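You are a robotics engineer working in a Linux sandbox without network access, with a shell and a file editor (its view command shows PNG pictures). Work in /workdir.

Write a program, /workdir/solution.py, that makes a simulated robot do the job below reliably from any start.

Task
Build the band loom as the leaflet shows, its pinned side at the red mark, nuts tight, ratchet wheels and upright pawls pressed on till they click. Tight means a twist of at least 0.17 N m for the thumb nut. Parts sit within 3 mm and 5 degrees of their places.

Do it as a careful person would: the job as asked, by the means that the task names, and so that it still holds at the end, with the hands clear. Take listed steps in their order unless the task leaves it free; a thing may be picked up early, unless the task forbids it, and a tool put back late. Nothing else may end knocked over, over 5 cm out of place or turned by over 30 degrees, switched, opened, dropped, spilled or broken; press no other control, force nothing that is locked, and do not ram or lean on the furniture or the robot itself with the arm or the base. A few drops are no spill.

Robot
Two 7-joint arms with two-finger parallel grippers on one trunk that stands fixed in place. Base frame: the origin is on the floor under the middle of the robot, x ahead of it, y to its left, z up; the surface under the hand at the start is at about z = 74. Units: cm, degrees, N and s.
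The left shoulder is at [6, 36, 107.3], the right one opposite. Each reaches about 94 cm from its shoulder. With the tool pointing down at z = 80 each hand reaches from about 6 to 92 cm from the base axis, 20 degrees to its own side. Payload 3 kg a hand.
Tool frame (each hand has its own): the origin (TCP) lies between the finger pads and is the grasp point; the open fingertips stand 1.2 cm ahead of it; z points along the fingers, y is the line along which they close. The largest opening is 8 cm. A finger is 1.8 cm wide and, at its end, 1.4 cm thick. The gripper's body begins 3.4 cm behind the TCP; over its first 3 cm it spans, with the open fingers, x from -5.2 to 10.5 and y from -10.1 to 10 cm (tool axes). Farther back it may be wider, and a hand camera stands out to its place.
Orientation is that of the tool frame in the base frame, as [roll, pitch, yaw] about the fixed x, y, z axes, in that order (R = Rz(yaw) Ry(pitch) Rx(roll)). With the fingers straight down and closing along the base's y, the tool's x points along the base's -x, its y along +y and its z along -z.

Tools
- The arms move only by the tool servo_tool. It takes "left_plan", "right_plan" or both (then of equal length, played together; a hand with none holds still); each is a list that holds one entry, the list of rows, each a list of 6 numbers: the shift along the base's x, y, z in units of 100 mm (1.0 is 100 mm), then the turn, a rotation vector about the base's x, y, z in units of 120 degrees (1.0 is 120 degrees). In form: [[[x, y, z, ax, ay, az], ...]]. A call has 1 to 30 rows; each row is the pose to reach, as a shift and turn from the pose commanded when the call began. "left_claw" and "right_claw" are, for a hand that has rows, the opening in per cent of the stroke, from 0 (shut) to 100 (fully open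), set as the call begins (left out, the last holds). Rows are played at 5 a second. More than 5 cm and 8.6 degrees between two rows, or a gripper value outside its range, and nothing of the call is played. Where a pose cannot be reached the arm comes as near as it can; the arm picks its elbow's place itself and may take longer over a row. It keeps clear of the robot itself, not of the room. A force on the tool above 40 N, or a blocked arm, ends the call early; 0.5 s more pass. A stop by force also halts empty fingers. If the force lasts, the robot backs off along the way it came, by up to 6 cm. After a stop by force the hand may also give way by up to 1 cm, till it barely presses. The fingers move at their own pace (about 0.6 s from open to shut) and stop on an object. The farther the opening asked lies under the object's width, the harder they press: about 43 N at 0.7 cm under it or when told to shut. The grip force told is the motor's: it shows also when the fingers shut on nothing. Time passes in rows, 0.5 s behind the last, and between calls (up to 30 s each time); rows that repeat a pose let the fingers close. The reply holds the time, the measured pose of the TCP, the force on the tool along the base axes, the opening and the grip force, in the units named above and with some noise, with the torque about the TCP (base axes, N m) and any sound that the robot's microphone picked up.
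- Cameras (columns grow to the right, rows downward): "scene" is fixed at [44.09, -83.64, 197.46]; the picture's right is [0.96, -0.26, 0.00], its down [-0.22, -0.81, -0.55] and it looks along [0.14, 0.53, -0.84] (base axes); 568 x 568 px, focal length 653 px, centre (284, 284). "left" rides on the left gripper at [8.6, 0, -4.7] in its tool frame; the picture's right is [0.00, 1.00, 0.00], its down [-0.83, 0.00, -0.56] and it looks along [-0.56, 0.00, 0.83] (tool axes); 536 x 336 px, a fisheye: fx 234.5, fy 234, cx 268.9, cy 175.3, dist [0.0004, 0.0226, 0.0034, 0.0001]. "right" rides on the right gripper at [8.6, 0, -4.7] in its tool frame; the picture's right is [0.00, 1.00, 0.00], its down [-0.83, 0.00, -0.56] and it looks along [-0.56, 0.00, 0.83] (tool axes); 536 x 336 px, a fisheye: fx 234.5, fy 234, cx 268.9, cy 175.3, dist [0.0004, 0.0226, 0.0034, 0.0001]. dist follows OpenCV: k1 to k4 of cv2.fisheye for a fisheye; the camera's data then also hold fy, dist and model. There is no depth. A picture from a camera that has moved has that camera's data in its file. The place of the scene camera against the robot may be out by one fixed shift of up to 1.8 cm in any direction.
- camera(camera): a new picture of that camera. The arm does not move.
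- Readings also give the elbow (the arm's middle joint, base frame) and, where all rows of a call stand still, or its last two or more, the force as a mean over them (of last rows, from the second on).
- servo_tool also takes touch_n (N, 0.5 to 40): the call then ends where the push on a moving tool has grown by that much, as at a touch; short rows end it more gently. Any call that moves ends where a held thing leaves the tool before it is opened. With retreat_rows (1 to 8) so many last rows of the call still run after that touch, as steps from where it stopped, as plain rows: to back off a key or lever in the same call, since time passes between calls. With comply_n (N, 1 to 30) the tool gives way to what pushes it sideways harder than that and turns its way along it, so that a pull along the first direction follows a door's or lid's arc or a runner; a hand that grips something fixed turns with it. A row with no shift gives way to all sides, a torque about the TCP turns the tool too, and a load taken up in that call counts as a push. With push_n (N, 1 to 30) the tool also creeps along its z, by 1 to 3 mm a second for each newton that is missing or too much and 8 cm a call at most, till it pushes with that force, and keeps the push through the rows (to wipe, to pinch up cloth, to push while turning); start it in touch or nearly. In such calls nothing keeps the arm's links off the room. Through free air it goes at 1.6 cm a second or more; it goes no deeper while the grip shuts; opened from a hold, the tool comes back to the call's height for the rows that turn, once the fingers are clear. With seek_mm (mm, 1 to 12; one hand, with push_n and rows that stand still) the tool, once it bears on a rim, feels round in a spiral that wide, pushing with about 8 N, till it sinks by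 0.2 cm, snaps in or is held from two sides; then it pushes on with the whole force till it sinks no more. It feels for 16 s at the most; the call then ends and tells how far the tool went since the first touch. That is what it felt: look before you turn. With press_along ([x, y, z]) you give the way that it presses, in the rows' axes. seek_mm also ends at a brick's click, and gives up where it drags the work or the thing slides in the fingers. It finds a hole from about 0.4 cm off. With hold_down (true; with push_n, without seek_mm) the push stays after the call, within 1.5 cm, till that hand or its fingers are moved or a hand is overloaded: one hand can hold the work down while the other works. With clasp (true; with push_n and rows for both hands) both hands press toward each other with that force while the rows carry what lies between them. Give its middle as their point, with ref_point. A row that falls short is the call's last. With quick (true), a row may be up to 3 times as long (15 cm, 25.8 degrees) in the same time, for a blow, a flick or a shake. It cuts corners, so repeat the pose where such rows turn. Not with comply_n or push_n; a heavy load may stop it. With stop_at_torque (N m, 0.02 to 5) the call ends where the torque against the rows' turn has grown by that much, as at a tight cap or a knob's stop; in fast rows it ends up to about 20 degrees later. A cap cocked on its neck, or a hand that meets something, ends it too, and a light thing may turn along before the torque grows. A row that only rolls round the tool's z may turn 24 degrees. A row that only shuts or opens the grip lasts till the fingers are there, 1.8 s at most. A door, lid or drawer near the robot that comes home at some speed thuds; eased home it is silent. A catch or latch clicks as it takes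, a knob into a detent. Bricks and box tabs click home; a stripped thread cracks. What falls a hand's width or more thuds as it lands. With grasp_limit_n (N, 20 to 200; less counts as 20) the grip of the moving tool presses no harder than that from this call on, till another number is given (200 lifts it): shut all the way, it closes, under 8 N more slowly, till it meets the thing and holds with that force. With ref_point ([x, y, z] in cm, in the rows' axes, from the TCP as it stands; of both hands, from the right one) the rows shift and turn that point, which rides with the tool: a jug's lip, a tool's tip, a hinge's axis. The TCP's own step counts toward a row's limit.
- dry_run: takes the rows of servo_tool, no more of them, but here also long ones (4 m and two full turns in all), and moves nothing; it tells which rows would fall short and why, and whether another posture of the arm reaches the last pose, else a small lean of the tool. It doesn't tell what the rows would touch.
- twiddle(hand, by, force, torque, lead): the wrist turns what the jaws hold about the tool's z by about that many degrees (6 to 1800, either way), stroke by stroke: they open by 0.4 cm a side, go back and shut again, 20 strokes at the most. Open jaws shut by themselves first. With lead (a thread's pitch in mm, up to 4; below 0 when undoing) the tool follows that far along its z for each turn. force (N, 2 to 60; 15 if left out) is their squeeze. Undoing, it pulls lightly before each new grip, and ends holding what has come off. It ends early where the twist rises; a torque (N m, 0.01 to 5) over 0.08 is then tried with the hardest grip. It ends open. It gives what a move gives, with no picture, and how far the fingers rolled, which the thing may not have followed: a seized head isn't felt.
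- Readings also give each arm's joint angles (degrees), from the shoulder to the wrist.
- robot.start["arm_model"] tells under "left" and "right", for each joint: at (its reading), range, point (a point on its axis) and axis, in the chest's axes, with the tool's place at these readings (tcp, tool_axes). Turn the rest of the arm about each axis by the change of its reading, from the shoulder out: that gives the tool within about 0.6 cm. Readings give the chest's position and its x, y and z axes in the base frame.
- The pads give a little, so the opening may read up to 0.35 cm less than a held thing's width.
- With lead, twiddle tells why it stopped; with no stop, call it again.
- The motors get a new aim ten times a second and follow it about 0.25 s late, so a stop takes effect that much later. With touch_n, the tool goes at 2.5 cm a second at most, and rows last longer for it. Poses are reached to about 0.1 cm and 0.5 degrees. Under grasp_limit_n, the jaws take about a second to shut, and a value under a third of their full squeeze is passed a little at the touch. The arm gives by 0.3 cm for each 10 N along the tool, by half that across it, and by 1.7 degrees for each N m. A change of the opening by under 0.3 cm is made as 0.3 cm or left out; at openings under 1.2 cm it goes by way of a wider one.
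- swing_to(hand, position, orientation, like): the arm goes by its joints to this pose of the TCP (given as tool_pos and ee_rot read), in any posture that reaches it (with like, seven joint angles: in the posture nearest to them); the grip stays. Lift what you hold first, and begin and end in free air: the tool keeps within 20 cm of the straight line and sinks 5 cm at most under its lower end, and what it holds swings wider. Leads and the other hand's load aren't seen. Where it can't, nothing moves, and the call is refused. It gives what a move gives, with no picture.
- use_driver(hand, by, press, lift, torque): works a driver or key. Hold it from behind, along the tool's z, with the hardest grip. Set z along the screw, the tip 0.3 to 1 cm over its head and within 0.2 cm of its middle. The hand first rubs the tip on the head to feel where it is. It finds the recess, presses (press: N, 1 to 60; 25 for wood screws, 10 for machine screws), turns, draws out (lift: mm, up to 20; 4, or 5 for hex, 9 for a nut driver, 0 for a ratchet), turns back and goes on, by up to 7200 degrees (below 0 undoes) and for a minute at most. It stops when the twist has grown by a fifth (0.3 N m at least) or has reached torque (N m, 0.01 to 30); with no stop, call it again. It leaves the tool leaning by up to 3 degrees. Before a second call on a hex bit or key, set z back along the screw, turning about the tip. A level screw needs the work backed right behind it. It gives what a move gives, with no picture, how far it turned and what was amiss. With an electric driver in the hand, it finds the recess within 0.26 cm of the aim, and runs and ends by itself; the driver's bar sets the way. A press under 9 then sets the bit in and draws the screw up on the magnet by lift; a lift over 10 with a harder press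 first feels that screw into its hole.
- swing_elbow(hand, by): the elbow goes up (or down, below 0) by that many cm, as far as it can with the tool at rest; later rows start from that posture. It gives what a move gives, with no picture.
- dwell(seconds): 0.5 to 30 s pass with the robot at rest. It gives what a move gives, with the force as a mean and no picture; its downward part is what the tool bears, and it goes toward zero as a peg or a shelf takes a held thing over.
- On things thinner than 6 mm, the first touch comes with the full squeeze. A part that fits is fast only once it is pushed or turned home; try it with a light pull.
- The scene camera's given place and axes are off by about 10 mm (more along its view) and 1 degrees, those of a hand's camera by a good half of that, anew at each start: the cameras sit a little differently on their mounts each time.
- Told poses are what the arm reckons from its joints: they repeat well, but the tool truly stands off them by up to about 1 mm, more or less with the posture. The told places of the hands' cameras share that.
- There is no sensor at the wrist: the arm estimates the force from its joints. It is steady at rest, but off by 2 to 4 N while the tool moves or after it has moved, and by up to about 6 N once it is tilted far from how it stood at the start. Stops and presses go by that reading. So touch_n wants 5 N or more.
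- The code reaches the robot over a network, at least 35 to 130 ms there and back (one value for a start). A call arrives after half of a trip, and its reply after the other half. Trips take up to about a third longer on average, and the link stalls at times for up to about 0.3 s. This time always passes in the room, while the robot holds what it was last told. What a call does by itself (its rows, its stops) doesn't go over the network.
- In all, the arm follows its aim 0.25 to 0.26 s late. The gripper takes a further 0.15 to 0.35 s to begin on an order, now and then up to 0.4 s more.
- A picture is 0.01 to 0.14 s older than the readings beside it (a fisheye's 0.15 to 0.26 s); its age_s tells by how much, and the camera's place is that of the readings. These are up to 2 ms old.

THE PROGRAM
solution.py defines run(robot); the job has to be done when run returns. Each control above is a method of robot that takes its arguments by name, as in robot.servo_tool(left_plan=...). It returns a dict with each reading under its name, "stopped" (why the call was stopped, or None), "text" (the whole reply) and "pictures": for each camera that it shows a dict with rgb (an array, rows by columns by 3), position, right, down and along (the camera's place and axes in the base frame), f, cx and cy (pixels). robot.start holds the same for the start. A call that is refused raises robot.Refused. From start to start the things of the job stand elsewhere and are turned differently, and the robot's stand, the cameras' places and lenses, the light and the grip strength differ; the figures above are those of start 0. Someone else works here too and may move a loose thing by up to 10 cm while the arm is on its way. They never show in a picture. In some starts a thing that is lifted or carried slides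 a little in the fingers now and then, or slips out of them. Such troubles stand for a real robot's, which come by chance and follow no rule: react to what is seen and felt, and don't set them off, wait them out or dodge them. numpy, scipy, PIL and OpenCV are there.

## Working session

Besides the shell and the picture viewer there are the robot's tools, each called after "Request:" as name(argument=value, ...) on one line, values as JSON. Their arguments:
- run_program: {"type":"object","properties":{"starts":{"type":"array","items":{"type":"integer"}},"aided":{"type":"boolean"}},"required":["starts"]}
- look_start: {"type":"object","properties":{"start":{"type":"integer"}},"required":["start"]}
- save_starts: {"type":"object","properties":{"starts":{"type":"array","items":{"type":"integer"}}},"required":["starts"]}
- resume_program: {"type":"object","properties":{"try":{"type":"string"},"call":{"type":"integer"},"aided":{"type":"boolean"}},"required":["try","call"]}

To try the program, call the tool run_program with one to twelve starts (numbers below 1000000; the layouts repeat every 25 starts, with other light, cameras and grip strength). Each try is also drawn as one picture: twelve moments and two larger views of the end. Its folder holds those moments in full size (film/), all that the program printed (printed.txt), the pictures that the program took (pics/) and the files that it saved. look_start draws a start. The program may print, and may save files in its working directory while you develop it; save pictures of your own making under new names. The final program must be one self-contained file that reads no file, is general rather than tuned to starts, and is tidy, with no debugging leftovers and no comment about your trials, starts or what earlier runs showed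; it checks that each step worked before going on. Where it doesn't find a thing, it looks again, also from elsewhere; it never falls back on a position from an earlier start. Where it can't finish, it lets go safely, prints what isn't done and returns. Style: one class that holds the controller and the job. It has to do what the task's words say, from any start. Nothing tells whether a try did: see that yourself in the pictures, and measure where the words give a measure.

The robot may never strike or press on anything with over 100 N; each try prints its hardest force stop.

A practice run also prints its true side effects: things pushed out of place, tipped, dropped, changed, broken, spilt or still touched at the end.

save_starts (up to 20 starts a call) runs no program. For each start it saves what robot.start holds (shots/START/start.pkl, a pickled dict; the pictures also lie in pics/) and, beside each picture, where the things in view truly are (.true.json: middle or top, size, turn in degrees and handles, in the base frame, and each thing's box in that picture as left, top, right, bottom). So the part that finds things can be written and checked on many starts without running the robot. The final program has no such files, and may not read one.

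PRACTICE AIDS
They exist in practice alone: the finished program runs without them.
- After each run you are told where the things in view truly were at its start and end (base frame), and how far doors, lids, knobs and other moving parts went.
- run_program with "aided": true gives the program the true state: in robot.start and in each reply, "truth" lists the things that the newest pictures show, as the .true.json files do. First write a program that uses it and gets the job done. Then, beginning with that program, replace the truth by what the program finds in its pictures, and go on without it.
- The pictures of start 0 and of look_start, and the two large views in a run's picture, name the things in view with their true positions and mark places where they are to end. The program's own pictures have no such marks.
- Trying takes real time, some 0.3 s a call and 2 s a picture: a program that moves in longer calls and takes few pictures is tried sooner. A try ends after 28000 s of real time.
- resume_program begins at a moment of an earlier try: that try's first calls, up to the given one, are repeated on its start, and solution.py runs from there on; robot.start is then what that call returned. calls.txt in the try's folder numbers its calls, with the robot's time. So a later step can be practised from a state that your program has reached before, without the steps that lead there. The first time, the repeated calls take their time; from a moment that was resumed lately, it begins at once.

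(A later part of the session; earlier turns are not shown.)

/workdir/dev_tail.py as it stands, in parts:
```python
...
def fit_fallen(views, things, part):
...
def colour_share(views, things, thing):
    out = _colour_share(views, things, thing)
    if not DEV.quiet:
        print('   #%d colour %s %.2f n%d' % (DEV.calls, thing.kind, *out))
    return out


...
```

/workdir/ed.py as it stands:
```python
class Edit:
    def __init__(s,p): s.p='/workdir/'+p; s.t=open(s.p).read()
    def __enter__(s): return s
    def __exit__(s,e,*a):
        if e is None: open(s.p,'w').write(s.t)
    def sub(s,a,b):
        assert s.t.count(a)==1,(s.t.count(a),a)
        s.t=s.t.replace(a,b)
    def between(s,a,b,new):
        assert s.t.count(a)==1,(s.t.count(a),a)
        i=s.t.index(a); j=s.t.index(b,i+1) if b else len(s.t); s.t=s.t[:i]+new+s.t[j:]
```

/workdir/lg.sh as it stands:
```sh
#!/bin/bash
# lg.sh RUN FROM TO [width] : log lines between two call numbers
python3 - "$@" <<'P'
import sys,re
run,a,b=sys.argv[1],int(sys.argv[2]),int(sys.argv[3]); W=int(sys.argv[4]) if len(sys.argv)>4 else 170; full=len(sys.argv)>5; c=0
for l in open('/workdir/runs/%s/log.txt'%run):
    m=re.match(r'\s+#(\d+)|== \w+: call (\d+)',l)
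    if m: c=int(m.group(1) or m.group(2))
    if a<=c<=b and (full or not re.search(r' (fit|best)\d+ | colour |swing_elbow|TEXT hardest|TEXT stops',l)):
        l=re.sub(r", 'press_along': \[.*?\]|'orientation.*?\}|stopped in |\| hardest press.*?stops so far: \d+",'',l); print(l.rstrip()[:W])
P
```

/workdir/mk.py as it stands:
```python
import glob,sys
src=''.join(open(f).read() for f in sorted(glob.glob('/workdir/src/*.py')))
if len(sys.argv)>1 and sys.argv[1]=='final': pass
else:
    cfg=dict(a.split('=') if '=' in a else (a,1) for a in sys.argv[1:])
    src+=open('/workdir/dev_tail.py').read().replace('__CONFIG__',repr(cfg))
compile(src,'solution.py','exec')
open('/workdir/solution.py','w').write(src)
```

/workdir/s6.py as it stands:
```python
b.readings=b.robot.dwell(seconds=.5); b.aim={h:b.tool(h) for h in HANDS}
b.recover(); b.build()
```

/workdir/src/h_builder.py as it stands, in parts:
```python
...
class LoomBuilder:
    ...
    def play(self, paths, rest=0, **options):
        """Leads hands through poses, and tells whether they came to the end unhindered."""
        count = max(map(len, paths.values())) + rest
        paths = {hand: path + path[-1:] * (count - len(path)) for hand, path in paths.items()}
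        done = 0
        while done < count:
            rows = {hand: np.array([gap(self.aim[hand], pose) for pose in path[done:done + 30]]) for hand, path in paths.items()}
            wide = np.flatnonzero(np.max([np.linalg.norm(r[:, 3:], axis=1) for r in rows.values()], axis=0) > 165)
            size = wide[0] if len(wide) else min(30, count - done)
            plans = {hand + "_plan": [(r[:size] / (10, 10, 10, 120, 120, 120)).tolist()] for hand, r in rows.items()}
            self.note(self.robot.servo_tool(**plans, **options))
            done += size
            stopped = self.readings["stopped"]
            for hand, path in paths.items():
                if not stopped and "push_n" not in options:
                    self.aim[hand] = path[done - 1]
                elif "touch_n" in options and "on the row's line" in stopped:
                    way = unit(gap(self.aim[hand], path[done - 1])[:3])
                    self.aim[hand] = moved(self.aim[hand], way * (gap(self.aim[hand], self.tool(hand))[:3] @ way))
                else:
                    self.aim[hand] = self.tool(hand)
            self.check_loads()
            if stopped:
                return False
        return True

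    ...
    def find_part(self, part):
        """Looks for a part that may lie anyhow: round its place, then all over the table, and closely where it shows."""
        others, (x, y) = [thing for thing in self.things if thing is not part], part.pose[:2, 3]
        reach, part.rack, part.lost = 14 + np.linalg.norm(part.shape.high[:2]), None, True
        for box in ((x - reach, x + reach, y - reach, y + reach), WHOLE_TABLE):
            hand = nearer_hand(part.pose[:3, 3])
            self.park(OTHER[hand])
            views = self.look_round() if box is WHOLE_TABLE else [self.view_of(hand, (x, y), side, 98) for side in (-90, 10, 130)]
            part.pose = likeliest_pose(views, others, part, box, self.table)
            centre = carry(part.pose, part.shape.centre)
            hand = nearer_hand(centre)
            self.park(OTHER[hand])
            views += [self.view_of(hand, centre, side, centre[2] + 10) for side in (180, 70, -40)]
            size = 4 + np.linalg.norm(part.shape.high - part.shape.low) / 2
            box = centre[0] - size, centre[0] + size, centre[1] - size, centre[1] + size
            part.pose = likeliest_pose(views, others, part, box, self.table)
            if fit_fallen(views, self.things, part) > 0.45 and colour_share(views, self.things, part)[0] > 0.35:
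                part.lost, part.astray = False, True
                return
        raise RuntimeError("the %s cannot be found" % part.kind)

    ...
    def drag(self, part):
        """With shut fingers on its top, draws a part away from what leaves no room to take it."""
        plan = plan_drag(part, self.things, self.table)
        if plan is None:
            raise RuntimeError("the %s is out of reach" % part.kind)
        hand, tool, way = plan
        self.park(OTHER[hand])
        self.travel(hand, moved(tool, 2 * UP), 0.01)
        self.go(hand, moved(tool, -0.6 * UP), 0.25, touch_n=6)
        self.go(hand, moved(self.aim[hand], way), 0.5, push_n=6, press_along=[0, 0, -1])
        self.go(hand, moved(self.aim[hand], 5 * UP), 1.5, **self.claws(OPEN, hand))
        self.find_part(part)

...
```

Request:
resume_program(try="042_start314", call=868)

```text
start 314: the program ran to its end; ended at 1953 s after 78 calls; force stops 0; side effects: wr loom pawl1 is still touched; picture: runs/048_start314/film.png
truly, at the start (base frame, cm): loom base middle [73.0, -6.1, 80.5], turned -94.0 degrees; pinned side panel middle [77.6, 16.8, 79.3], turned -5.0 degrees; plain side panel middle [78.1, 23.3, 79.3], turned 175.0 degrees; end board middle [84.0, 40.5, 76.9], turned -91.0 degrees; end board middle [83.9, 35.8, 76.9], turned -91.0 degrees; rigid heddle middle [83.8, 30.8, 82.2], turned -91.0 degrees; warp beam middle [69.2, -30.0, 76.9], turned -83.0 degrees; guide roller middle [71.3, -41.9, 76.9], turned -83.0 degrees; top rail middle [55.4, -3.8, 74.6], turned -88.0 degrees; cloth beam middle [69.9, -36.0, 76.9], turned -83.0 degrees; guide roller middle [71.9, -46.8, 76.9], turned -83.0 degrees; top rail middle [60.8, -5.2, 74.6], turned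 -91.0 degrees; ratchet wheel middle [89.1, -26.5, 75.1], turned -164.0 degrees; pawl middle [57.9, 34.0, 74.6], turned 46.0 degrees; ratchet wheel middle [88.3, -36.4, 75.1], turned -173.0 degrees; pawl middle [57.5, 27.5, 74.6], turned -60.0 degrees
truly, at the end (base frame, cm): loom base middle [59.6, -2.4, 80.5], turned -91.0 degrees; pinned side panel middle [54.3, -2.3, 79.5], turned -91.0 degrees; plain side panel middle [64.3, -2.5, 79.5], turned 89.0 degrees; end board middle [59.4, -14.6, 78.5], turned 89.0 degrees; end board middle [59.8, 9.8, 78.5], turned 89.0 degrees; rigid heddle middle [59.6, -2.4, 83.8], turned -91.0 degrees; warp beam middle [59.2, 7.3, 83.7], turned -91.0 degrees; guide roller middle [59.5, -7.2, 83.9], turned -91.0 degrees; top rail middle [64.3, -2.5, 85.1], turned -91.0 degrees; cloth beam middle [58.9, -12.2, 83.7], turned -91.0 degrees; guide roller middle [59.7, 2.4, 83.9], turned 89.0 degrees; top rail middle [54.8, -2.4, 85.1], turned -91.0 degrees; ratchet wheel middle [52.7, -12.1, 83.7], turned 89.0 degrees; pawl middle [53.6, 4.3, 81.9], turned -91.0 degrees; ratchet wheel middle [53.0, 7.4, 83.7], turned 89.0 degrees; pawl middle [46.0, 47.0, 104.1], turned 89.0 degrees
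#925 Mishap: the pawl is out of reach.
#929 Mishap: the pawl is out of reach.
#933 Mishap: the pawl is out of reach.
#937 Mishap: the pawl is out of reach.
#941 Mishap: the pawl is out of reach.
#945 Mishap: the pawl is out of reach.
#946 Not done: press on pawl.
```

```bash
cd /workdir && ./lg.sh 048_start314 868 930 200 | grep -v lined | head -40
```

```text
== rec869: call 869 t=1749 cpu=0
   FIND PART pawl [61.91, 28.1, 74.0] rpy [0.0, 0.0, 143.4]
   #888 fallen pawl share 0.29 from [62.48, 28.86, 89.82] rpy [-101.4, 85.7, 156.0] to [61.28, 28.37, 87.25] rpy [-28.8, -83.4, -152.3]
   #921 fallen pawl share 0.49 from [62.16, 8.92, 79.21] rpy [56.0, -62.2, 82.0] to [62.47, 8.27, 79.77] rpy [-25.7, -66.2, 67.6]
   FIND AGAIN base
   found base moved [0.1, 0.0, 0.1, -0.0, 0.1, 0.1]
== 28: call 925 t=1856 cpu=16
   step press on pawl
   DRAG pawl
Mishap: the pawl is out of reach.
== rec925: call 925 t=1856 cpu=25
   FIND AGAIN base
   found base moved [-0.0, -0.0, -0.0, -0.0, 0.1, -0.0]
== 28: call 929 t=1874 cpu=26
   step press on pawl
   DRAG pawl
Mishap: the pawl is out of reach.
== rec929: call 929 t=1874 cpu=33
   FIND AGAIN base
```

```bash
cd /workdir && grep -h -B2 "LOST" runs/0[234]*/log.txt | grep -o "w[0-9.]*$" | sort | uniq -c | sort -k2 | tr '\n' ' '; echo; grep -h -c "LOST" runs/0[234]*/log.txt | paste -sd+ | bc; grep -h "fallen [a-z]* share" runs/0[34]*/log.txt | awk '{a[$3]=a[$3]" "$5} END{for(k in a) print k,a[k]}' | cut -c1-260
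```

```text
     51 w0.00       1 w0.61       1 w0.70       1 w0.72       1 w0.73       1 w1.38       1 w1.40       1 w1.43       2 w1.44       1 w1.72       1 w2.25 
heddle  0.97 0.96 0.97 0.97 0.96 0.97 0.97 0.95 0.97 0.97 0.97 0.97 0.97 0.97 0.96 0.97 0.98 0.97 0.98 0.97 0.98 0.98 0.98 0.94
pawl  0.99 0.98 0.48 0.27 0.57 0.92 0.81 0.33 0.32 0.29 0.33 0.23 0.45 0.24 0.33 0.29 0.95 0.94 0.97 0.96 0.95 0.33 0.43 0.41 0.62 0.94 0.29 0.49
nut  0.83 0.80 0.91 0.85 0.85 0.87 0.89 0.89 0.88 0.88 0.89 0.92 0.86 0.86 0.87 0.90 0.85 0.86 0.79 0.87 0.83 0.80 0.80 0.78 0.89
wheel  0.77 0.78 0.77 0.79 0.77 0.69 0.65 0.70 0.72 0.76 0.68 0.70 0.80 0.70 0.66 0.71 0.63 0.50 0.48 0.82 0.78 0.75 0.76 0.73 0.78 0.78 0.80 0.77 0.87
board  0.79 0.77 0.78 0.76 0.84 0.69 0.77 0.80 0.79 0.85 0.77 0.86
rail  0.87 0.91 0.97 0.94 0.95 0.94 0.91 0.98 0.97 0.98 0.97 0.94 0.98 0.99 0.56 0.56 0.54 0.55 0.56 0.56 0.56 0.56 0.55 0.59 0.55 0.55 0.57 0.55 0.55 0.56 0.56 0.56 0.55 0.56 0.55 0.56 0.56 0.56 0.55 0.55 0.57 0.56 0.56 0.56 0.56 0.55 0.56 0.55 0.57 0.56 0.55
roller  0.87 0.83 0.85 0.84 0.84bash: bc: command not found
```

```bash
cd /workdir && grep -B2 "LOST" runs/0[234]*/log.txt | grep "w[0-9.]*$" | grep -v "w0.00" | sed 's/stopped in //; s/servo_tool//' | cut -c1-200; grep "fallen pawl share 0.\(4[5-9]\|5\|6\)\|fallen wheel share 0.[45]" runs/0[34]*/log.txt | cut -c1-180; grep -m2 "fallen rail share 0.5" runs/0[34]*/log.txt | cut -c1-180
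```

```text
runs/032_start26/log.txt-   #33 closed True w1.44
runs/032_start29/log.txt-   #294 closed True w1.40
runs/032_start37/log.txt-   #307 closed True w1.44
runs/032_start37/log.txt-   #964 closed True w1.72
runs/032_start39/log.txt-   #223 closed True w0.72
runs/032_start39/log.txt-   #852 closed True w2.25
runs/032_start40/log.txt-   #196 closed True w0.61
runs/038_start106/log.txt-   #197 swing_elbow {'hand': 'right', 'by': 20} stop=- r p[78.12, -5.82, 81.41] F[-0.9, -1.0, 0.6] w0.70
runs/038_start118/log.txt-   #523  {} stop=row 4 (right hand): the held thing left the tool; the comma r p[80.82, -27.04, 77.91] F[1.0, -0.6, 0.4] w1.38
runs/040_start204/log.txt-   #315 swing_elbow {'hand': 'left', 'by': 20} stop=- l p[75.05, 59.98, 78.06] F[1.0, 3.0, 1.0] w1.43
runs/042_start305/log.txt-   #255 swing_elbow {'hand': 'left', 'by': 20} stop=- l p[74.07, 2.71, 80.98] F[-0.8, 0.5, -1.3] w0.73
runs/032_start37/log.txt:   #1090 fallen pawl share 0.48 from [93.48, -14.09, 83.55] rpy [-170.1, 44.1, -17.8] to [92.31, -13.73, 83.04] rpy [-3.2, 40.7, -23.7]
runs/032_start37/log.txt:   #1142 fallen pawl share 0.57 from [114.37, 44.35, 78.98] rpy [82.3, -18.4, -141.8] to [112.85, 45.11, 80.24] rpy [-15.9, 15.4, -52.0]
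runs/038_start118/log.txt:   #1196 fallen pawl share 0.45 from [97.23, 51.26, 91.35] rpy [-163.0, 33.1, 50.9] to [97.75, 50.85, 89.73] rpy [35.3, -13.6, 133.4]
runs/042_start301/log.txt:   #973 fallen wheel share 0.50 from [76.62, -0.19, 76.14] rpy [128.5, 46.8, -109.2] to [75.67, 0.96, 76.31] rpy [180.0, -0.0, 29.8]
runs/042_start314/log.txt:   #1069 fallen pawl share 0.62 from [97.22, 34.19, 86.69] rpy [-104.5, -21.2, -97.5] to [96.55, 33.59, 86.92] rpy [-19.5, 15.7, -21.0]
runs/042_start316/log.txt:   #926 fallen wheel share 0.48 from [75.21, -6.01, 76.11] rpy [-151.3, -38.1, 114.0] to [74.22, -5.73, 75.34] rpy [-25.1, 27.2, -67.1]
runs/048_start314/log.txt:   #921 fallen pawl share 0.49 from [62.16, 8.92, 79.21] rpy [56.0, -62.2, 82.0] to [62.47, 8.27, 79.77] rpy [-25.7, -66.2, 67.6]
runs/040_start211/log.txt:   #51 fallen rail share 0.56 from [54.72, -8.22, 74.84] rpy [-87.0, -0.1, -89.9] to [55.86, -8.36, 73.88] rpy [-0.0, -0.0, 91.8]
runs/040_start211/log.txt:   #78 fallen rail share 0.56 from [55.88, -8.34, 74.58] rpy [74.5, -0.1, -88.5] to [55.84, -8.32, 73.9] rpy [0.0, 0.0, -88.2]
```

```bash
cd /workdir && python3 - <<'E'
from ed import *
with Edit('src/h_builder.py') as e:
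    e.sub('''            if fit_fallen(views, self.things, part) > 0.45 and colour_share(views, self.things, part)[0] > 0.35:
''','''            share = fit_fallen(views, self.things, part)
            if share > (0.66 if part.kind == "pawl" else 0.45) and colour_share(views, self.things, part)[0] > 0.35:
''')
    e.sub('''        if plan is None:
            raise RuntimeError("the %s is out of reach" % part.kind)
''','''        if plan is None:
            part.lost = part.rack is None
            raise RuntimeError("the %s is out of reach" % part.kind)
''')
E
python3 mk.py from=042_start314/ck_rec868.pkl script=s6.py
```

```text
(no output)
```

Request:
resume_program(try="042_start314", call=874)

```text
start 314: the program ran to its end; ended at 1854 s after 54 calls; force stops 0; side effects: wr loom pawl1 is still touched; picture: runs/049_start314/film.png
truly, at the start (base frame, cm): loom base middle [73.0, -6.1, 80.5], turned -94.0 degrees; pinned side panel middle [77.6, 16.8, 79.3], turned -5.0 degrees; plain side panel middle [78.1, 23.3, 79.3], turned 175.0 degrees; end board middle [84.0, 40.5, 76.9], turned -91.0 degrees; end board middle [83.9, 35.8, 76.9], turned -91.0 degrees; rigid heddle middle [83.8, 30.8, 82.2], turned -91.0 degrees; warp beam middle [69.2, -30.0, 76.9], turned -83.0 degrees; guide roller middle [71.3, -41.9, 76.9], turned -83.0 degrees; top rail middle [55.4, -3.8, 74.6], turned -88.0 degrees; cloth beam middle [69.9, -36.0, 76.9], turned -83.0 degrees; guide roller middle [71.9, -46.8, 76.9], turned -83.0 degrees; top rail middle [60.8, -5.2, 74.6], turned -91.0 degrees; ratchet wheel middle [89.1, -26.5, 75.1], turned -164.0 degrees; pawl middle [57.9, 34.0, 74.6], turned 46.0 degrees; ratchet wheel middle [88.3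, -36.4, 75.1], turned -173.0 degrees; pawl middle [57.5, 27.5, 74.6], turned -60.0 degrees
truly, at the end (base frame, cm): loom base middle [59.6, -2.4, 80.5], turned -91.0 degrees; pinned side panel middle [54.3, -2.3, 79.5], turned -91.0 degrees; plain side panel middle [64.3, -2.5, 79.5], turned 89.0 degrees; end board middle [59.4, -14.6, 78.5], turned 89.0 degrees; rigid heddle middle [59.6, -2.4, 83.8], turned -91.0 degrees; warp beam middle [59.2, 7.3, 83.7], turned -91.0 degrees; guide roller middle [59.5, -7.2, 83.9], turned -91.0 degrees; top rail middle [64.3, -2.5, 85.1], turned -91.0 degrees; cloth beam middle [58.9, -12.2, 83.7], turned -91.0 degrees; guide roller middle [59.7, 2.4, 83.9], turned 89.0 degrees; top rail middle [54.8, -2.4, 85.1], turned -91.0 degrees; ratchet wheel middle [52.7, -12.1, 83.7], turned 89.0 degrees; pawl middle [53.6, 4.3, 81.9], turned -91.0 degrees; ratchet wheel middle [53.0, 7.4, 83.7], turned 89.0 degrees; pawl middle [58.7, 6.8, 89.0], turned 97.0 degrees; thumb nut middle [55.1, 12.7, 86.3], turned 12.0 degrees
FAILED 28 RuntimeError: the pawl cannot be found
```

```bash
cd /workdir && ls && wc -l src/*.py && ls runs | tail -20 && cat mk.py
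```

```text
ba.py
cal2.py
cs.py
data.py
dev.py
dev_tail.py
e1.py
e2.py
e3.py
e4.py
e5.py
ed.py
f1.py
f1.txt
f2.py
f2.txt
f23.pkl
f3.py
f4.py
f5.py
f9.pkl
fake.py
fake_all.txt
geo.py
he0.pkl
hs.py
hv.py
ik.py
keep
lg.sh
log.txt
m1.pkl
m2.pkl
mk.py
mont.py
mount0.pkl
o0.txt
o1.txt
o_p.txt
o_r.txt
off.py
old
ortho.py
pics
post.py
ps.py
re_.py
rect.py
rl.py
runs
s1.py
s2.py
s3.py
s4.py
s5.py
s6.py
s7.py
s8.py
s9.py
scan.py
scenes.pkl
scenes25.pkl
shots
sl.py
solution.py
src
st.py
start0
sv.py
sw.py
t1.py
t10.py
t11.py
t12.py
t13.py
t14.py
t15.py
t16.py
t17.py
t18.py
t19.py
t2.py
t20.py
t21.py
t22.py
t23.py
t24.py
t25.py
t26.py
t27.py
t28.py
t29.py
t3.py
t30.py
t31.py
t32.py
t33.py
t34.py
t35.py
t36.py
t37.py
t38.py
t4.py
t5.py
t6.py
t7.py
t8.py
t9.py
tab.py
v
wd.py
ws.py
xlib.py
    88 src/a_geometry.py
   258 src/b_shapes.py
    46 src/c_camera.py
   190 src/d_fit.py
   247 src/e_find.py
    70 src/f_arms.py
   427 src/g_plan.py
   761 src/h_builder.py
  2087 total
041_start214
042_start300
042_start301
042_start303
042_start305
042_start307
042_start309
042_start311
042_start314
042_start316
042_start318
042_start320
042_start322
043_start316
044_start300
045_start301
046_start314
047_start314
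048_start314
049_start314
import glob,sys
src=''.join(open(f).read() for f in sorted(glob.glob('/workdir/src/*.py')))
if len(sys.argv)>1 and sys.argv[1]=='final': pass
else:
    cfg=dict(a.split('=') if '=' in a else (a,1) for a in sys.argv[1:])
    src+=open('/workdir/dev_tail.py').read().replace('__CONFIG__',repr(cfg))
compile(src,'solution.py','exec')
open('/workdir/solution.py','w').write(src)
```

```bash
cd /workdir && cat src/h_builder.py | sed -n 1,420p
```

```text
# ---------------------------------------------------------------- the job

# Pairs of lookouts for the two hands: x, y, yaw and lean.
LOOKOUTS = (((57, 50, 0, 0), (57, -22, 0, 0)), ((57, 14, 0, 0), (57, -60, 0, 0)),
            ((72, 8, -180, -18), (74, -52, 180, -18)), ((74, 44, -180, -18), (72, -18, 180, -18)))
PARKING = {"left": pointing_down((48, 47, 105)), "right": pointing_down((48, -47, 105))}
PARKED_POSTURE = [-6, -18, -6, 140, -3, 58, -10]
# Where a hand swings between pointing down and pointing ahead, over the table, and the joint angles for both.
DOWN = {"left": pointing_down((72, 30, 105)), "right": pointing_down((72, -30, 105))}
AHEAD = {"left": pointing_down((74, 14, 104), 180, -90), "right": pointing_down((74, -14, 104), 180, -90)}
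DOWN_POSTURE, AHEAD_POSTURE = [3, 21, 2, 93, -1, 66, 6], [51, 23, -31, 115, -149, 45, -11]
WHOLE_TABLE = (48, 99, -76, 70)
# How far off a part in the fingers may be and how far to search, in the tool's axes: as taken, and after it has slid.
SNUG, SNUG_ROUGH = (0.08, 0.03, 0.05, 0.1, 0.2, 0.2), (0.08, 0.02, 0.05, 0.01, 0.2, 0.1)
SLID, SLID_ROUGH = (0.3, 0.03, 0.3, 0.2, 3, 0.3), (0.25, 0.02, 0.25, 0.01, 2, 0.1)
# The same for a part that has rolled about its bore, in its own axes, and for a part that the other hand holds.
ROLLED, ROLLED_ROUGH = (0.15, 0.08, 0.05, 0.1, 0.1, 3), (0.1, 0.06, 0.05, 0.01, 0.01, 2)
OFFERED, OFFERED_ROUGH = (0.3, 0.3, 0.3, 1, 2, 1), (0.2, 0.2, 0.2, 0.3, 1, 0.3)
# The turns about the bore from which a wheel's teeth and a pawl's tip are sought.
ROLLS = {"wheel": (0, 7.5, -7.5), "pawl": (0, 9, -9, 18, -18, 27, -27, 36, -36)}
# The shifts and tilts in the plane of the pads from which a part that has slid is sought.
SLIDES = [shift(x, 0, z) @ turn(y=tilt) for (x, z), tilt in product(
    ((0, 0), (0, 0.7), (0, 1.4), (0, -0.7), (0.7, 0), (-0.7, 0), (0.7, 0.7), (-0.7, 0.7)), (0, 6, -6, 12, -12))]
# The angle of one stroke on a nut, and the twists (N m) to try for in turn, since weak fingers slip on a tight nut.
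STROKE, TWISTS = 280, (0.27, 0.27, 0.27, 0.25, 0.25, 0.23, 0.23, 0.21, 0.21)
# How far past the touch a hand aims, in turn, to press a part home. The arms give like springs: about 19 to 32 N.
PUSHES = (1.2, 1.7, 2.1, 2.5)


class LoomBuilder:
    """Finds the parts, slides the base to the table's edge and seats the parts in the leaflet's order."""

    def __init__(self, robot):
        self.robot, self.readings = robot, robot.start
        self.aim = {hand: self.tool(hand) for hand in HANDS}
        self.told = {hand: inverse(self.tool(hand)) @ self.camera_pose(robot.start["pictures"][hand]) for hand in HANDS}
        self.mount = {hand: Record(pose=self.told[hand]) for hand in HANDS}
        self.load = dict.fromkeys(HANDS)
        self.things, self.base, self.table, self.clicked = [], None, None, False

    # ------------------------------------------------------------ arms and cameras

    def tool(self, hand):
        pose = shift(*self.readings[hand + "_tool_pos"])
        pose[:3, :3] = Rotation.from_euler("xyz", self.readings[hand + "_ee_rot"], degrees=True).as_matrix()
        return pose

    def width(self, hand):
        return self.readings[hand + "_width"]

    @staticmethod
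    def claws(width, *hands):
        return {hand + "_claw": 12.5 * min(width, OPEN) for hand in hands}

    def hand_points(self, hand):
        return carry(self.tool(hand), hand_shape(round(self.width(hand), 1)).skin)

    @staticmethod
    def camera_pose(picture):
        pose = shift(*picture["position"])
        pose[:3, :3] = Rotation.from_matrix(np.array([picture[k] for k in ("right", "down", "along")]).T).as_matrix()
        return pose

    def note(self, readings):
        """Takes in a reply: held parts go with their hands."""
        self.readings = readings
        self.clicked |= "snap" in readings["text"] or "click" in readings["text"]
        for hand, load in self.load.items():
            if load:
                load.part.pose = self.tool(hand) @ load.held

    def play(self, paths, rest=0, **options):
        """Leads hands through poses, and tells whether they came to the end unhindered."""
        count = max(map(len, paths.values())) + rest
        paths = {hand: path + path[-1:] * (count - len(path)) for hand, path in paths.items()}
        done = 0
        while done < count:
            rows = {hand: np.array([gap(self.aim[hand], pose) for pose in path[done:done + 30]]) for hand, path in paths.items()}
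            wide = np.flatnonzero(np.max([np.linalg.norm(r[:, 3:], axis=1) for r in rows.values()], axis=0) > 165)
            size = wide[0] if len(wide) else min(30, count - done)
            plans = {hand + "_plan": [(r[:size] / (10, 10, 10, 120, 120, 120)).tolist()] for hand, r in rows.items()}
            self.note(self.robot.servo_tool(**plans, **options))
            done += size
            stopped = self.readings["stopped"]
            for hand, path in paths.items():
                if not stopped and "push_n" not in options:
                    self.aim[hand] = path[done - 1]
                elif "touch_n" in options and "on the row's line" in stopped:
                    way = unit(gap(self.aim[hand], path[done - 1])[:3])
                    self.aim[hand] = moved(self.aim[hand], way * (gap(self.aim[hand], self.tool(hand))[:3] @ way))
                else:
                    self.aim[hand] = self.tool(hand)
            self.check_loads()
            if stopped:
                return False
        return True

    def check_loads(self):
        for hand, load in self.load.items():
            if load and ("(%s hand): the held thing left" % hand in (self.readings["stopped"] or "") or self.width(hand) < load.width - 0.35):
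                self.lose(hand)

    def lose(self, hand):
        """Notes that a part has slipped from the fingers. That is felt late, so it is sought a little back along its way."""
        load, self.load[hand] = self.load[hand], None
        part, back = load.part, (load.origin - load.part.pose)[:2, 3]
        x, y = part.pose[:2, 3] + unit(back) * min(6.0, np.linalg.norm(back) / 2)
        part.pose, part.lost = lying(x, y, heading(part.pose), TABLE + REST[part.kind]), True
        raise RuntimeError("the %s slipped from the fingers" % part.kind)

    def go(self, hand, goal, pace=3.0, rest=0, **options):
        return self.play({hand: stretch_of(hand, self.aim[hand], goal, pace)}, rest, **options)

    def set_fingers(self, width, *hands):
        self.play({hand: [self.aim[hand]] for hand in hands}, **self.claws(width, *hands))

    def raise_elbow(self, hand, slack=0.22):
        """Brings back an elbow that has drifted aside, as it does while the wrist rolls far. Slack is the slope left to its axis."""
        for _ in range(0 if points_ahead(self.aim[hand]) else 4):
            before = self.readings[hand + "_joint angles"][1:3]
            if abs(np.sin(np.radians(before)).prod()) > slack:
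                self.note(self.robot.swing_elbow(hand=hand, by=20))
            if abs(self.readings[hand + "_joint angles"][2] - before[1]) < 1:
                return

    def travel(self, hand, goal, width=None):
        """Takes a hand over the things to a pose."""
        self.raise_elbow(hand)
        load = self.load[hand] and self.load[hand].part
        path = route(hand, self.aim[hand], goal, width or self.width(hand), self.things, load)
        if not self.play({hand: path}, rest=2, **(self.claws(width, hand) if width else {})):
            raise RuntimeError("the %s hand was stopped on its way: %s" % (hand, self.readings["stopped"]))
        if (np.abs(gap(self.tool(hand), goal)) > (2,) * 3 + (10,) * 3).any():
            self.aim[hand] = self.tool(hand)
            raise RuntimeError("the %s hand fell short" % hand)

    def park(self, hand):
        """Takes a hand out of the way, and there unwinds an arm that has got twisted."""
        if np.linalg.norm(gap(self.aim[hand], PARKING[hand])) > 5:
            self.travel(hand, PARKING[hand])
        if np.abs(self.readings[hand + "_joint angles"][:5:2]).max() > 88:
            with suppress(self.robot.Refused):
                self.swing(hand, PARKING[hand], PARKED_POSTURE)

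    def swing(self, hand, goal, posture):
        """Goes by the joints to a pose with the fingers pointing ahead or down."""
        angles = [180, -90, 0] if goal[0, 2] > 0.5 else [180, 0, 180]
        self.note(self.robot.swing_to(hand=hand, position=goal[:3, 3].tolist(), orientation=angles, like=posture))
        self.aim[hand] = self.tool(hand)
        self.check_loads()

    def line_up(self, hand, goal, way, points, slack):
        """Brings the tool to a pose, till some points that ride with it are within a slack of their places.
        It always arrives along the same way, since the joints stick a little."""
        aim = goal
        for _ in range(4):
            self.play({hand: stretch_of(hand, self.aim[hand], moved(aim, -0.8 * way), 2.0) + [moved(aim, -0.4 * way), aim]}, rest=2)
            miss = gap(self.tool(hand), goal)
            ends = miss[:3] + np.cross(np.radians(miss[3:]), points @ goal[:3, :3].T)
            if np.linalg.norm(np.cross(ends, way), axis=1).max() < slack and np.linalg.norm(miss[3:]) < 10 * slack and abs(miss[:3] @ way) < 0.15:
                break
            aim = moved(aim, 0.8 * miss)

    def look(self, hand):
        """A view from a hand's camera. A picture is older than its pose, so it waits till the arm has stopped creeping."""
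        for _ in range(3):
            before = self.tool(hand)
            self.note(self.robot.dwell(seconds=0.5))
            if (np.abs(gap(before, self.tool(hand))) < (0.08,) * 3 + (0.15,) * 3).all():
                break
        picture = self.robot.camera(camera=hand)["pictures"][hand]
        shades = [Record(shape=finger_shade(round(self.width(hand), 1)), pose=self.tool(hand)),
                  Record(shape=hand_shape(round(self.width(OTHER[hand]), 1)), pose=self.tool(OTHER[hand]))]
        image = picture["rgb"].astype(np.float32)
        return Record(rgb=picture["rgb"], image=image, gain=edge_gain(image), dist=np.array(picture["dist"]),
                      focus=np.array([picture["f"], picture["fy"]]), centre=np.array([picture["cx"], picture["cy"]]),
                      tool=self.camera_pose(picture) @ inverse(self.told[hand]), mount=self.mount[hand], shades=shades)

    # ------------------------------------------------------------ knowing where things are

    def group(self, thing):
        """The things that move together with one, the carrier first."""
        carrier = thing.rack or thing
        return [carrier] + [other for other in self.things if other.rack is carrier]

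    def look_round(self):
        """Views of the whole table from above."""
        views = []
        self.play({hand: stretch_of(hand, self.aim[hand], within_reach(hand, moved(self.aim[hand], (105 - self.aim[hand][2, 3]) * UP)))
                   for hand in HANDS})
        for spots in LOOKOUTS:
            goals = {hand: pointing_down((x, y, 105), yaw, lean) for hand, (x, y, yaw, lean) in zip(HANDS, spots)}
            self.play({hand: stretch_of(hand, self.aim[hand], goals[hand]) for hand in HANDS}, rest=2)
            views += [self.look(hand) for hand in HANDS]
        return views

    def find(self, views, kind):
        """Adds the likeliest new thing of a kind, with what stands in it, and gives that group.
        Where few of its edges show at the place of its colours, the next best places are tried too."""
        first, decoys, tries = new_thing(kind, lying(0, 0, 0)), [], []
        group = [first] + [new_thing(inside, first.pose @ offset, first) for inside, offset in RACKED.get(kind, ())]
        for _ in range(3):
            merit, pose = likeliest(views, self.things + decoys, group, WHOLE_TABLE)
            put_at(group, pose)
            share = fit(views, self.things + group, [group], FLAT, ROUGH)[0].share
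            tries.append((merit * share, first.pose))
            decoys += [new_thing(thing.kind, thing.pose) for thing in group]
            if share > 0.5:
                break
        put_at(group, max(tries, key=lambda entry: entry[0])[1])
        self.things += group
        return group

    def survey(self):
        """Finds the table and all things on it, and how the hands' cameras truly sit."""
        views, mounts = self.look_round(), [self.mount[hand] for hand in HANDS]
        for mount, own in zip(mounts, (views[0::2], views[1::2])):
            seat_camera(own)
            mount.table = table_colour(own)
        large = [self.find(views, "base")]
        for mount, own in zip(mounts, (views[0::2], views[1::2])):
            fit(own, self.things, large, FLAT, (0.3, 0.3, 0.01, 0.01, 0.01, 0.7), [mount])
        large += [self.find(views, kind) for kind in ("cradle", "panel rack", "board rack")]
        fit(views, self.things, large, FLAT, None, mounts)
        for group in large:
            fit(views, self.things, [group], FLAT, ROUGH)
        fit(views, self.things, large, FLAT, None, mounts)
        for kind in ["rail", "wheel", "pawl"] * 2 + ["nut"] * 4:
            self.find(views, kind)
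        fit(views, self.things, [[thing] for thing in self.things], FLAT, None, mounts)
        pinned, plain = large[2][1:]
        if pins_seen(views, self.things, plain) > pins_seen(views, self.things, pinned):
            pinned.pose, plain.pose = plain.pose, pinned.pose
        self.base, self.table = large[0][0], table_plan(views, self.things)

    def refit(self, views, thing):
        """Corrects the place of a thing at rest, and tells whether it is about where it was thought to be."""
        members = self.group(thing)
        before = shift(*members[0].pose[:3, 3])
        group, phases = [Record(shape=NO_SHAPE, pose=before)] + members, ROLLS["wheel"] if members[0].kind == "wheel" else (0,)
        found = best_fit(views, self.things, group, [before @ turn(z=phase) for phase in phases], FLAT, ROUGH)
        if found.share > 0.5 and thing.rack and thing.rack.kind == "board rack":
            best_fit(views, self.things, [thing], [thing.pose @ turn(y=lean) for lean in (0, 2, -2)], LEANING, LEANING_ROUGH)
        whole = members[0].kind != "rail" or fit_ends(views, self.things, thing) or thing.astray
        colour = colour_share(views, self.things, thing)[0]
        if whole and found.share > (0.35 if colour > 0.8 else 0.5) and colour > (0.1 if members[0] is self.base else 0.3):
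            return True
        put_at(group, before)
        return False

    def refit_loom(self, views):
        """Corrects the place of the loom by its base and side panels, since the other parts have play."""
        firm = [thing for thing in self.group(self.base) if thing.kind in ("base", "pinned", "plain")]
        others = [Record(pose=self.base.pose)] + [thing for thing in self.group(self.base) if thing.kind not in ("base", "pinned", "plain")]
        found = fit(views, self.things, [firm], (0.3, 0.3, 0.04, 0.04, 0.04, 0.7), (0.25, 0.25, 0.01, 0.01, 0.01, 0.6))[0]
        put_at(others, self.base.pose)
        if found.share < 0.4:
            raise RuntimeError("the loom is not where it was")

    def view_of(self, hand, point, side, height):
        """A view of a point from a height. The side is the camera's bearing, from the robot's side toward the hand's own."""
        tool = pointing_down((*point[:2], height), bearing(hand, point) + (side if hand == "right" else -side))
        self.travel(hand, clear_above(hand, tool @ shift(x=0.25 * (height - TABLE)), self.width(hand), self.things))
        return self.look(hand)

    def find_again(self, hand, thing, moved_away=True):
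        """Looks for the base, a rack or what stands in them: round its old place from three sides, then all over the table."""
        group, views = self.group(thing), []
        others = [other for other in self.things if all(other is not member for member in group)]
        (x, y), reach = group[0].pose[:2, 3], 13 + np.linalg.norm(group[0].shape.high[:2])
        self.park(OTHER[hand])
        for side in (0, 60, -60, None):
            if side is None:
                views, box = self.look_round(), WHOLE_TABLE
            else:
                views, box = views + [self.view_of(hand, (x, y), side, 99)], (x - reach, x + reach, y - reach, y + reach)
            if not moved_away and self.refit(views, thing):
                return
            put_at(group, likeliest(views, others, group, box)[1])
            if self.refit(views, thing):
                return
        if thing.kind not in WIDTH:
            raise RuntimeError("the %s cannot be found" % thing.kind)
        self.find_part(thing)

    def find_part(self, part):
        """Looks for a part that may lie anyhow: round its place, then all over the table, and closely where it shows."""
        others, (x, y) = [thing for thing in self.things if thing is not part], part.pose[:2, 3]
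        reach, part.rack, part.lost = 14 + np.linalg.norm(part.shape.high[:2]), None, True
        for box in ((x - reach, x + reach, y - reach, y + reach), WHOLE_TABLE):
            hand = nearer_hand(part.pose[:3, 3])
            self.park(OTHER[hand])
            views = self.look_round() if box is WHOLE_TABLE else [self.view_of(hand, (x, y), side, 98) for side in (-90, 10, 130)]
            part.pose = likeliest_pose(views, others, part, box, self.table)
            centre = carry(part.pose, part.shape.centre)
            hand = nearer_hand(centre)
            self.park(OTHER[hand])
            views += [self.view_of(hand, centre, side, centre[2] + 10) for side in (180, 70, -40)]
            size = 4 + np.linalg.norm(part.shape.high - part.shape.low) / 2
            box = centre[0] - size, centre[0] + size, centre[1] - size, centre[1] + size
            part.pose = likeliest_pose(views, others, part, box, self.table)
            share = fit_fallen(views, self.things, part)
            if share > (0.66 if part.kind == "pawl" else 0.45) and colour_share(views, self.things, part)[0] > 0.35:
                part.lost, part.astray = False, True
                return
        raise RuntimeError("the %s cannot be found" % part.kind)

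    def refit_load(self, hand, views):
        """Corrects where the held part sits in the fingers, and notes if it has slid, rolled or tilted in them.
        Gives the share of its edges that were found."""
        load, tool = self.load[hand], self.tool(hand)
        part, rolls = load.part, ROLLS.get(load.part.kind, (0,))

        def fitted(poses, spread, rough):
            """The best fit from some poses: its share and the pose. Only a push drives a part deeper into the hand."""
            tries = []
            for part.pose in poses:
                share = fit(views, self.things, [[Record(shape=NO_SHAPE, pose=tool), part]], spread, rough)[0].share
                if len(rolls) > 1:
                    pose = part.pose
                    fit(views, self.things, [[part]], ROLLED, ROLLED_ROUGH)
                    part.pose = pose @ turn(z=heading(inverse(pose) @ part.pose))
                    share = fit(views, self.things, [[Record(shape=NO_SHAPE, pose=tool), part]], SNUG)[0].share
                deeper = -(inverse(tool) @ part.pose @ inverse(load.held))[2, 3]
                tries.append((share * (load.pushed or deeper < 0.3), part.pose))
            return max(tries, key=lambda entry: entry[0])

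        poses = [part.pose @ turn(z=roll) for roll in rolls]
        share, pose = fitted(poses, SNUG, SNUG_ROUGH)
        for _ in range(3):
            starts = [pose] if share > 0.75 else [tool @ slide @ inverse(tool) @ start for slide, start in product(SLIDES, poses)]
            better, slid = fitted(starts, SLID, SLID_ROUGH)
            if better < share + 0.08:
                break
            share, pose, poses = better, slid, [slid]
        part.pose, before, load.held = pose, load.held, inverse(tool) @ pose
        load.slid |= (np.abs(gap(np.eye(4), load.held @ inverse(before))) > (0.45,) * 3 + (3,) * 3).any()
        return share

    # ------------------------------------------------------------ taking and leaving

    def grasp(self, part, take):
        """Shuts a hand on a part. Tells whether it has it. From right above it, a rail's ends and the length of a
        thin part are hard to see, so these are first viewed from aside."""
        hand, opening, views = take.hand, min(take.width + GAPE, OPEN), []
        over = part.pose @ take.hold @ shift(z=-HOVER)
        if part.rack is None and part.kind in ("rail", "board", "heddle", "pinned", "plain"):
            sideways = np.copysign(55, np.mean(SPIN_RANGE[hand]) - arm_of(hand, over).spin)
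            aside = over @ shift(x=9) if part.kind == "rail" else moved(over, np.array([0, 0, 2, 0, 0, sideways]))
            self.travel(hand, clear_above(hand, aside, opening, self.things), opening)
            views.append(self.look(hand))
        if forearm_room(hand, part.pose @ take.hold, cloud(self.things)) < 2.9:
            self.travel(hand, within_reach(hand, moved(over, 5 * UP)), opening)
            self.raise_elbow(hand, 0.04)
        self.travel(hand, over, opening)
        return self.refit(views + [self.look(hand)], part) and self.close_on(part, take)

    def close_on(self, part, take):
        """From just before a part, goes on with the fingers as wide as there is room, but within a wheel's rim,
        and shuts them. Tells whether it has it."""
        hand, tool, widest = take.hand, part.pose @ take.hold, 1.8 if part.kind == "wheel" else 2.6
        points = np.vstack([cloud(self.things), self.hand_points(OTHER[hand])])
        opening = max((min(take.width + gape, OPEN) for gape in (widest, 1.8, GAPE, TIGHT_GAPE)),
                      key=lambda width: min(room(hand_shape(round(width, 1)), tool @ shift(z=-back), points) for back in (0, 1.5, 3)))
        self.go(hand, tool @ shift(z=-HOVER), **self.claws(opening, hand))
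        self.line_up(hand, tool @ shift(z=-3), tool[:3, 2], np.zeros((1, 3)), 0.15)
        if self.go(hand, self.aim[hand] @ shift(z=3), 0.4, touch_n=9) or np.linalg.norm(gap(self.tool(hand), tool)[:3]) < 0.3:
            self.set_fingers(0, hand)
            if -0.4 < self.width(hand) - take.width < 0.25:
                return True
            self.set_fingers(opening, hand)
        self.go(hand, tool @ shift(z=-HOVER))
        return False

    def load_up(self, part, plan, origin):
        """Notes that a hand has a part. The fingers have squared it up, except in the plane of their pads."""
        hand = plan.take.hand
        off = gap(inverse(plan.take.hold), inverse(self.tool(hand)) @ part.pose) * (1, 0, 1, 0, 1, 0)
        self.load[hand] = Record(part=part, held=moved(inverse(plan.leave.hold), off), width=self.width(hand), origin=origin,
                                 slid=False, pushed=False)
        part.rack, part.misses = None, []

    def pick(self, part, plan):
        """Takes a part and lifts it out of what it stands in. Tells whether that worked; if not, it looks for the part anew."""
        hand = plan.take.hand
        self.park(OTHER[hand])
        part.misses.append((hand, part.pose @ plan.take.hold))
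        if not self.grasp(part, plan.take):
            if part.rack:
                self.find_again(hand, part)
            else:
                self.find_part(part)
            return False
        self.load_up(part, plan, part.pose)
        self.go(hand, moved(self.aim[hand], 2.5 * UP), 0.8)
        return True

    def take_over(self, part, plan):
        """One hand offers the part that it holds, and the other takes it."""
        hand, giver, opening = plan.take.hand, OTHER[plan.take.hand], min(plan.take.width + GAPE, OPEN)
        self.travel(giver, plan.first.goal @ inverse(self.load[giver].held))
        self.refit_load(giver, [self.look(giver)])
        tool = part.pose @ plan.take.hold
        if room(hand_shape(round(opening, 1)), tool, self.hand_points(giver)) < 0.1:
            raise RuntimeError("the %s has slid in the fingers" % part.kind)
        self.travel(hand, tool @ shift(z=-STANDOFF), opening)
        self.go(hand, tool @ shift(z=-HOVER), 2.0, rest=2)
        fit([self.look(hand)], self.things, [[Record(shape=NO_SHAPE, pose=self.tool(giver)), part]], OFFERED, OFFERED_ROUGH)
        self.load[giver].held = inverse(self.tool(giver)) @ part.pose
        if not self.close_on(part, plan.take):
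            self.go(hand, tool @ shift(z=-STANDOFF))
            raise RuntimeError("the %s could not be taken over" % part.kind)
        self.load_up(part, plan, self.load[giver].origin)
        self.let_go(giver, STANDOFF)
        self.park(giver)

    def let_go(self, hand, back=HOVER):
        """Opens the fingers a little and draws them off the part."""
        self.load[hand] = None
```

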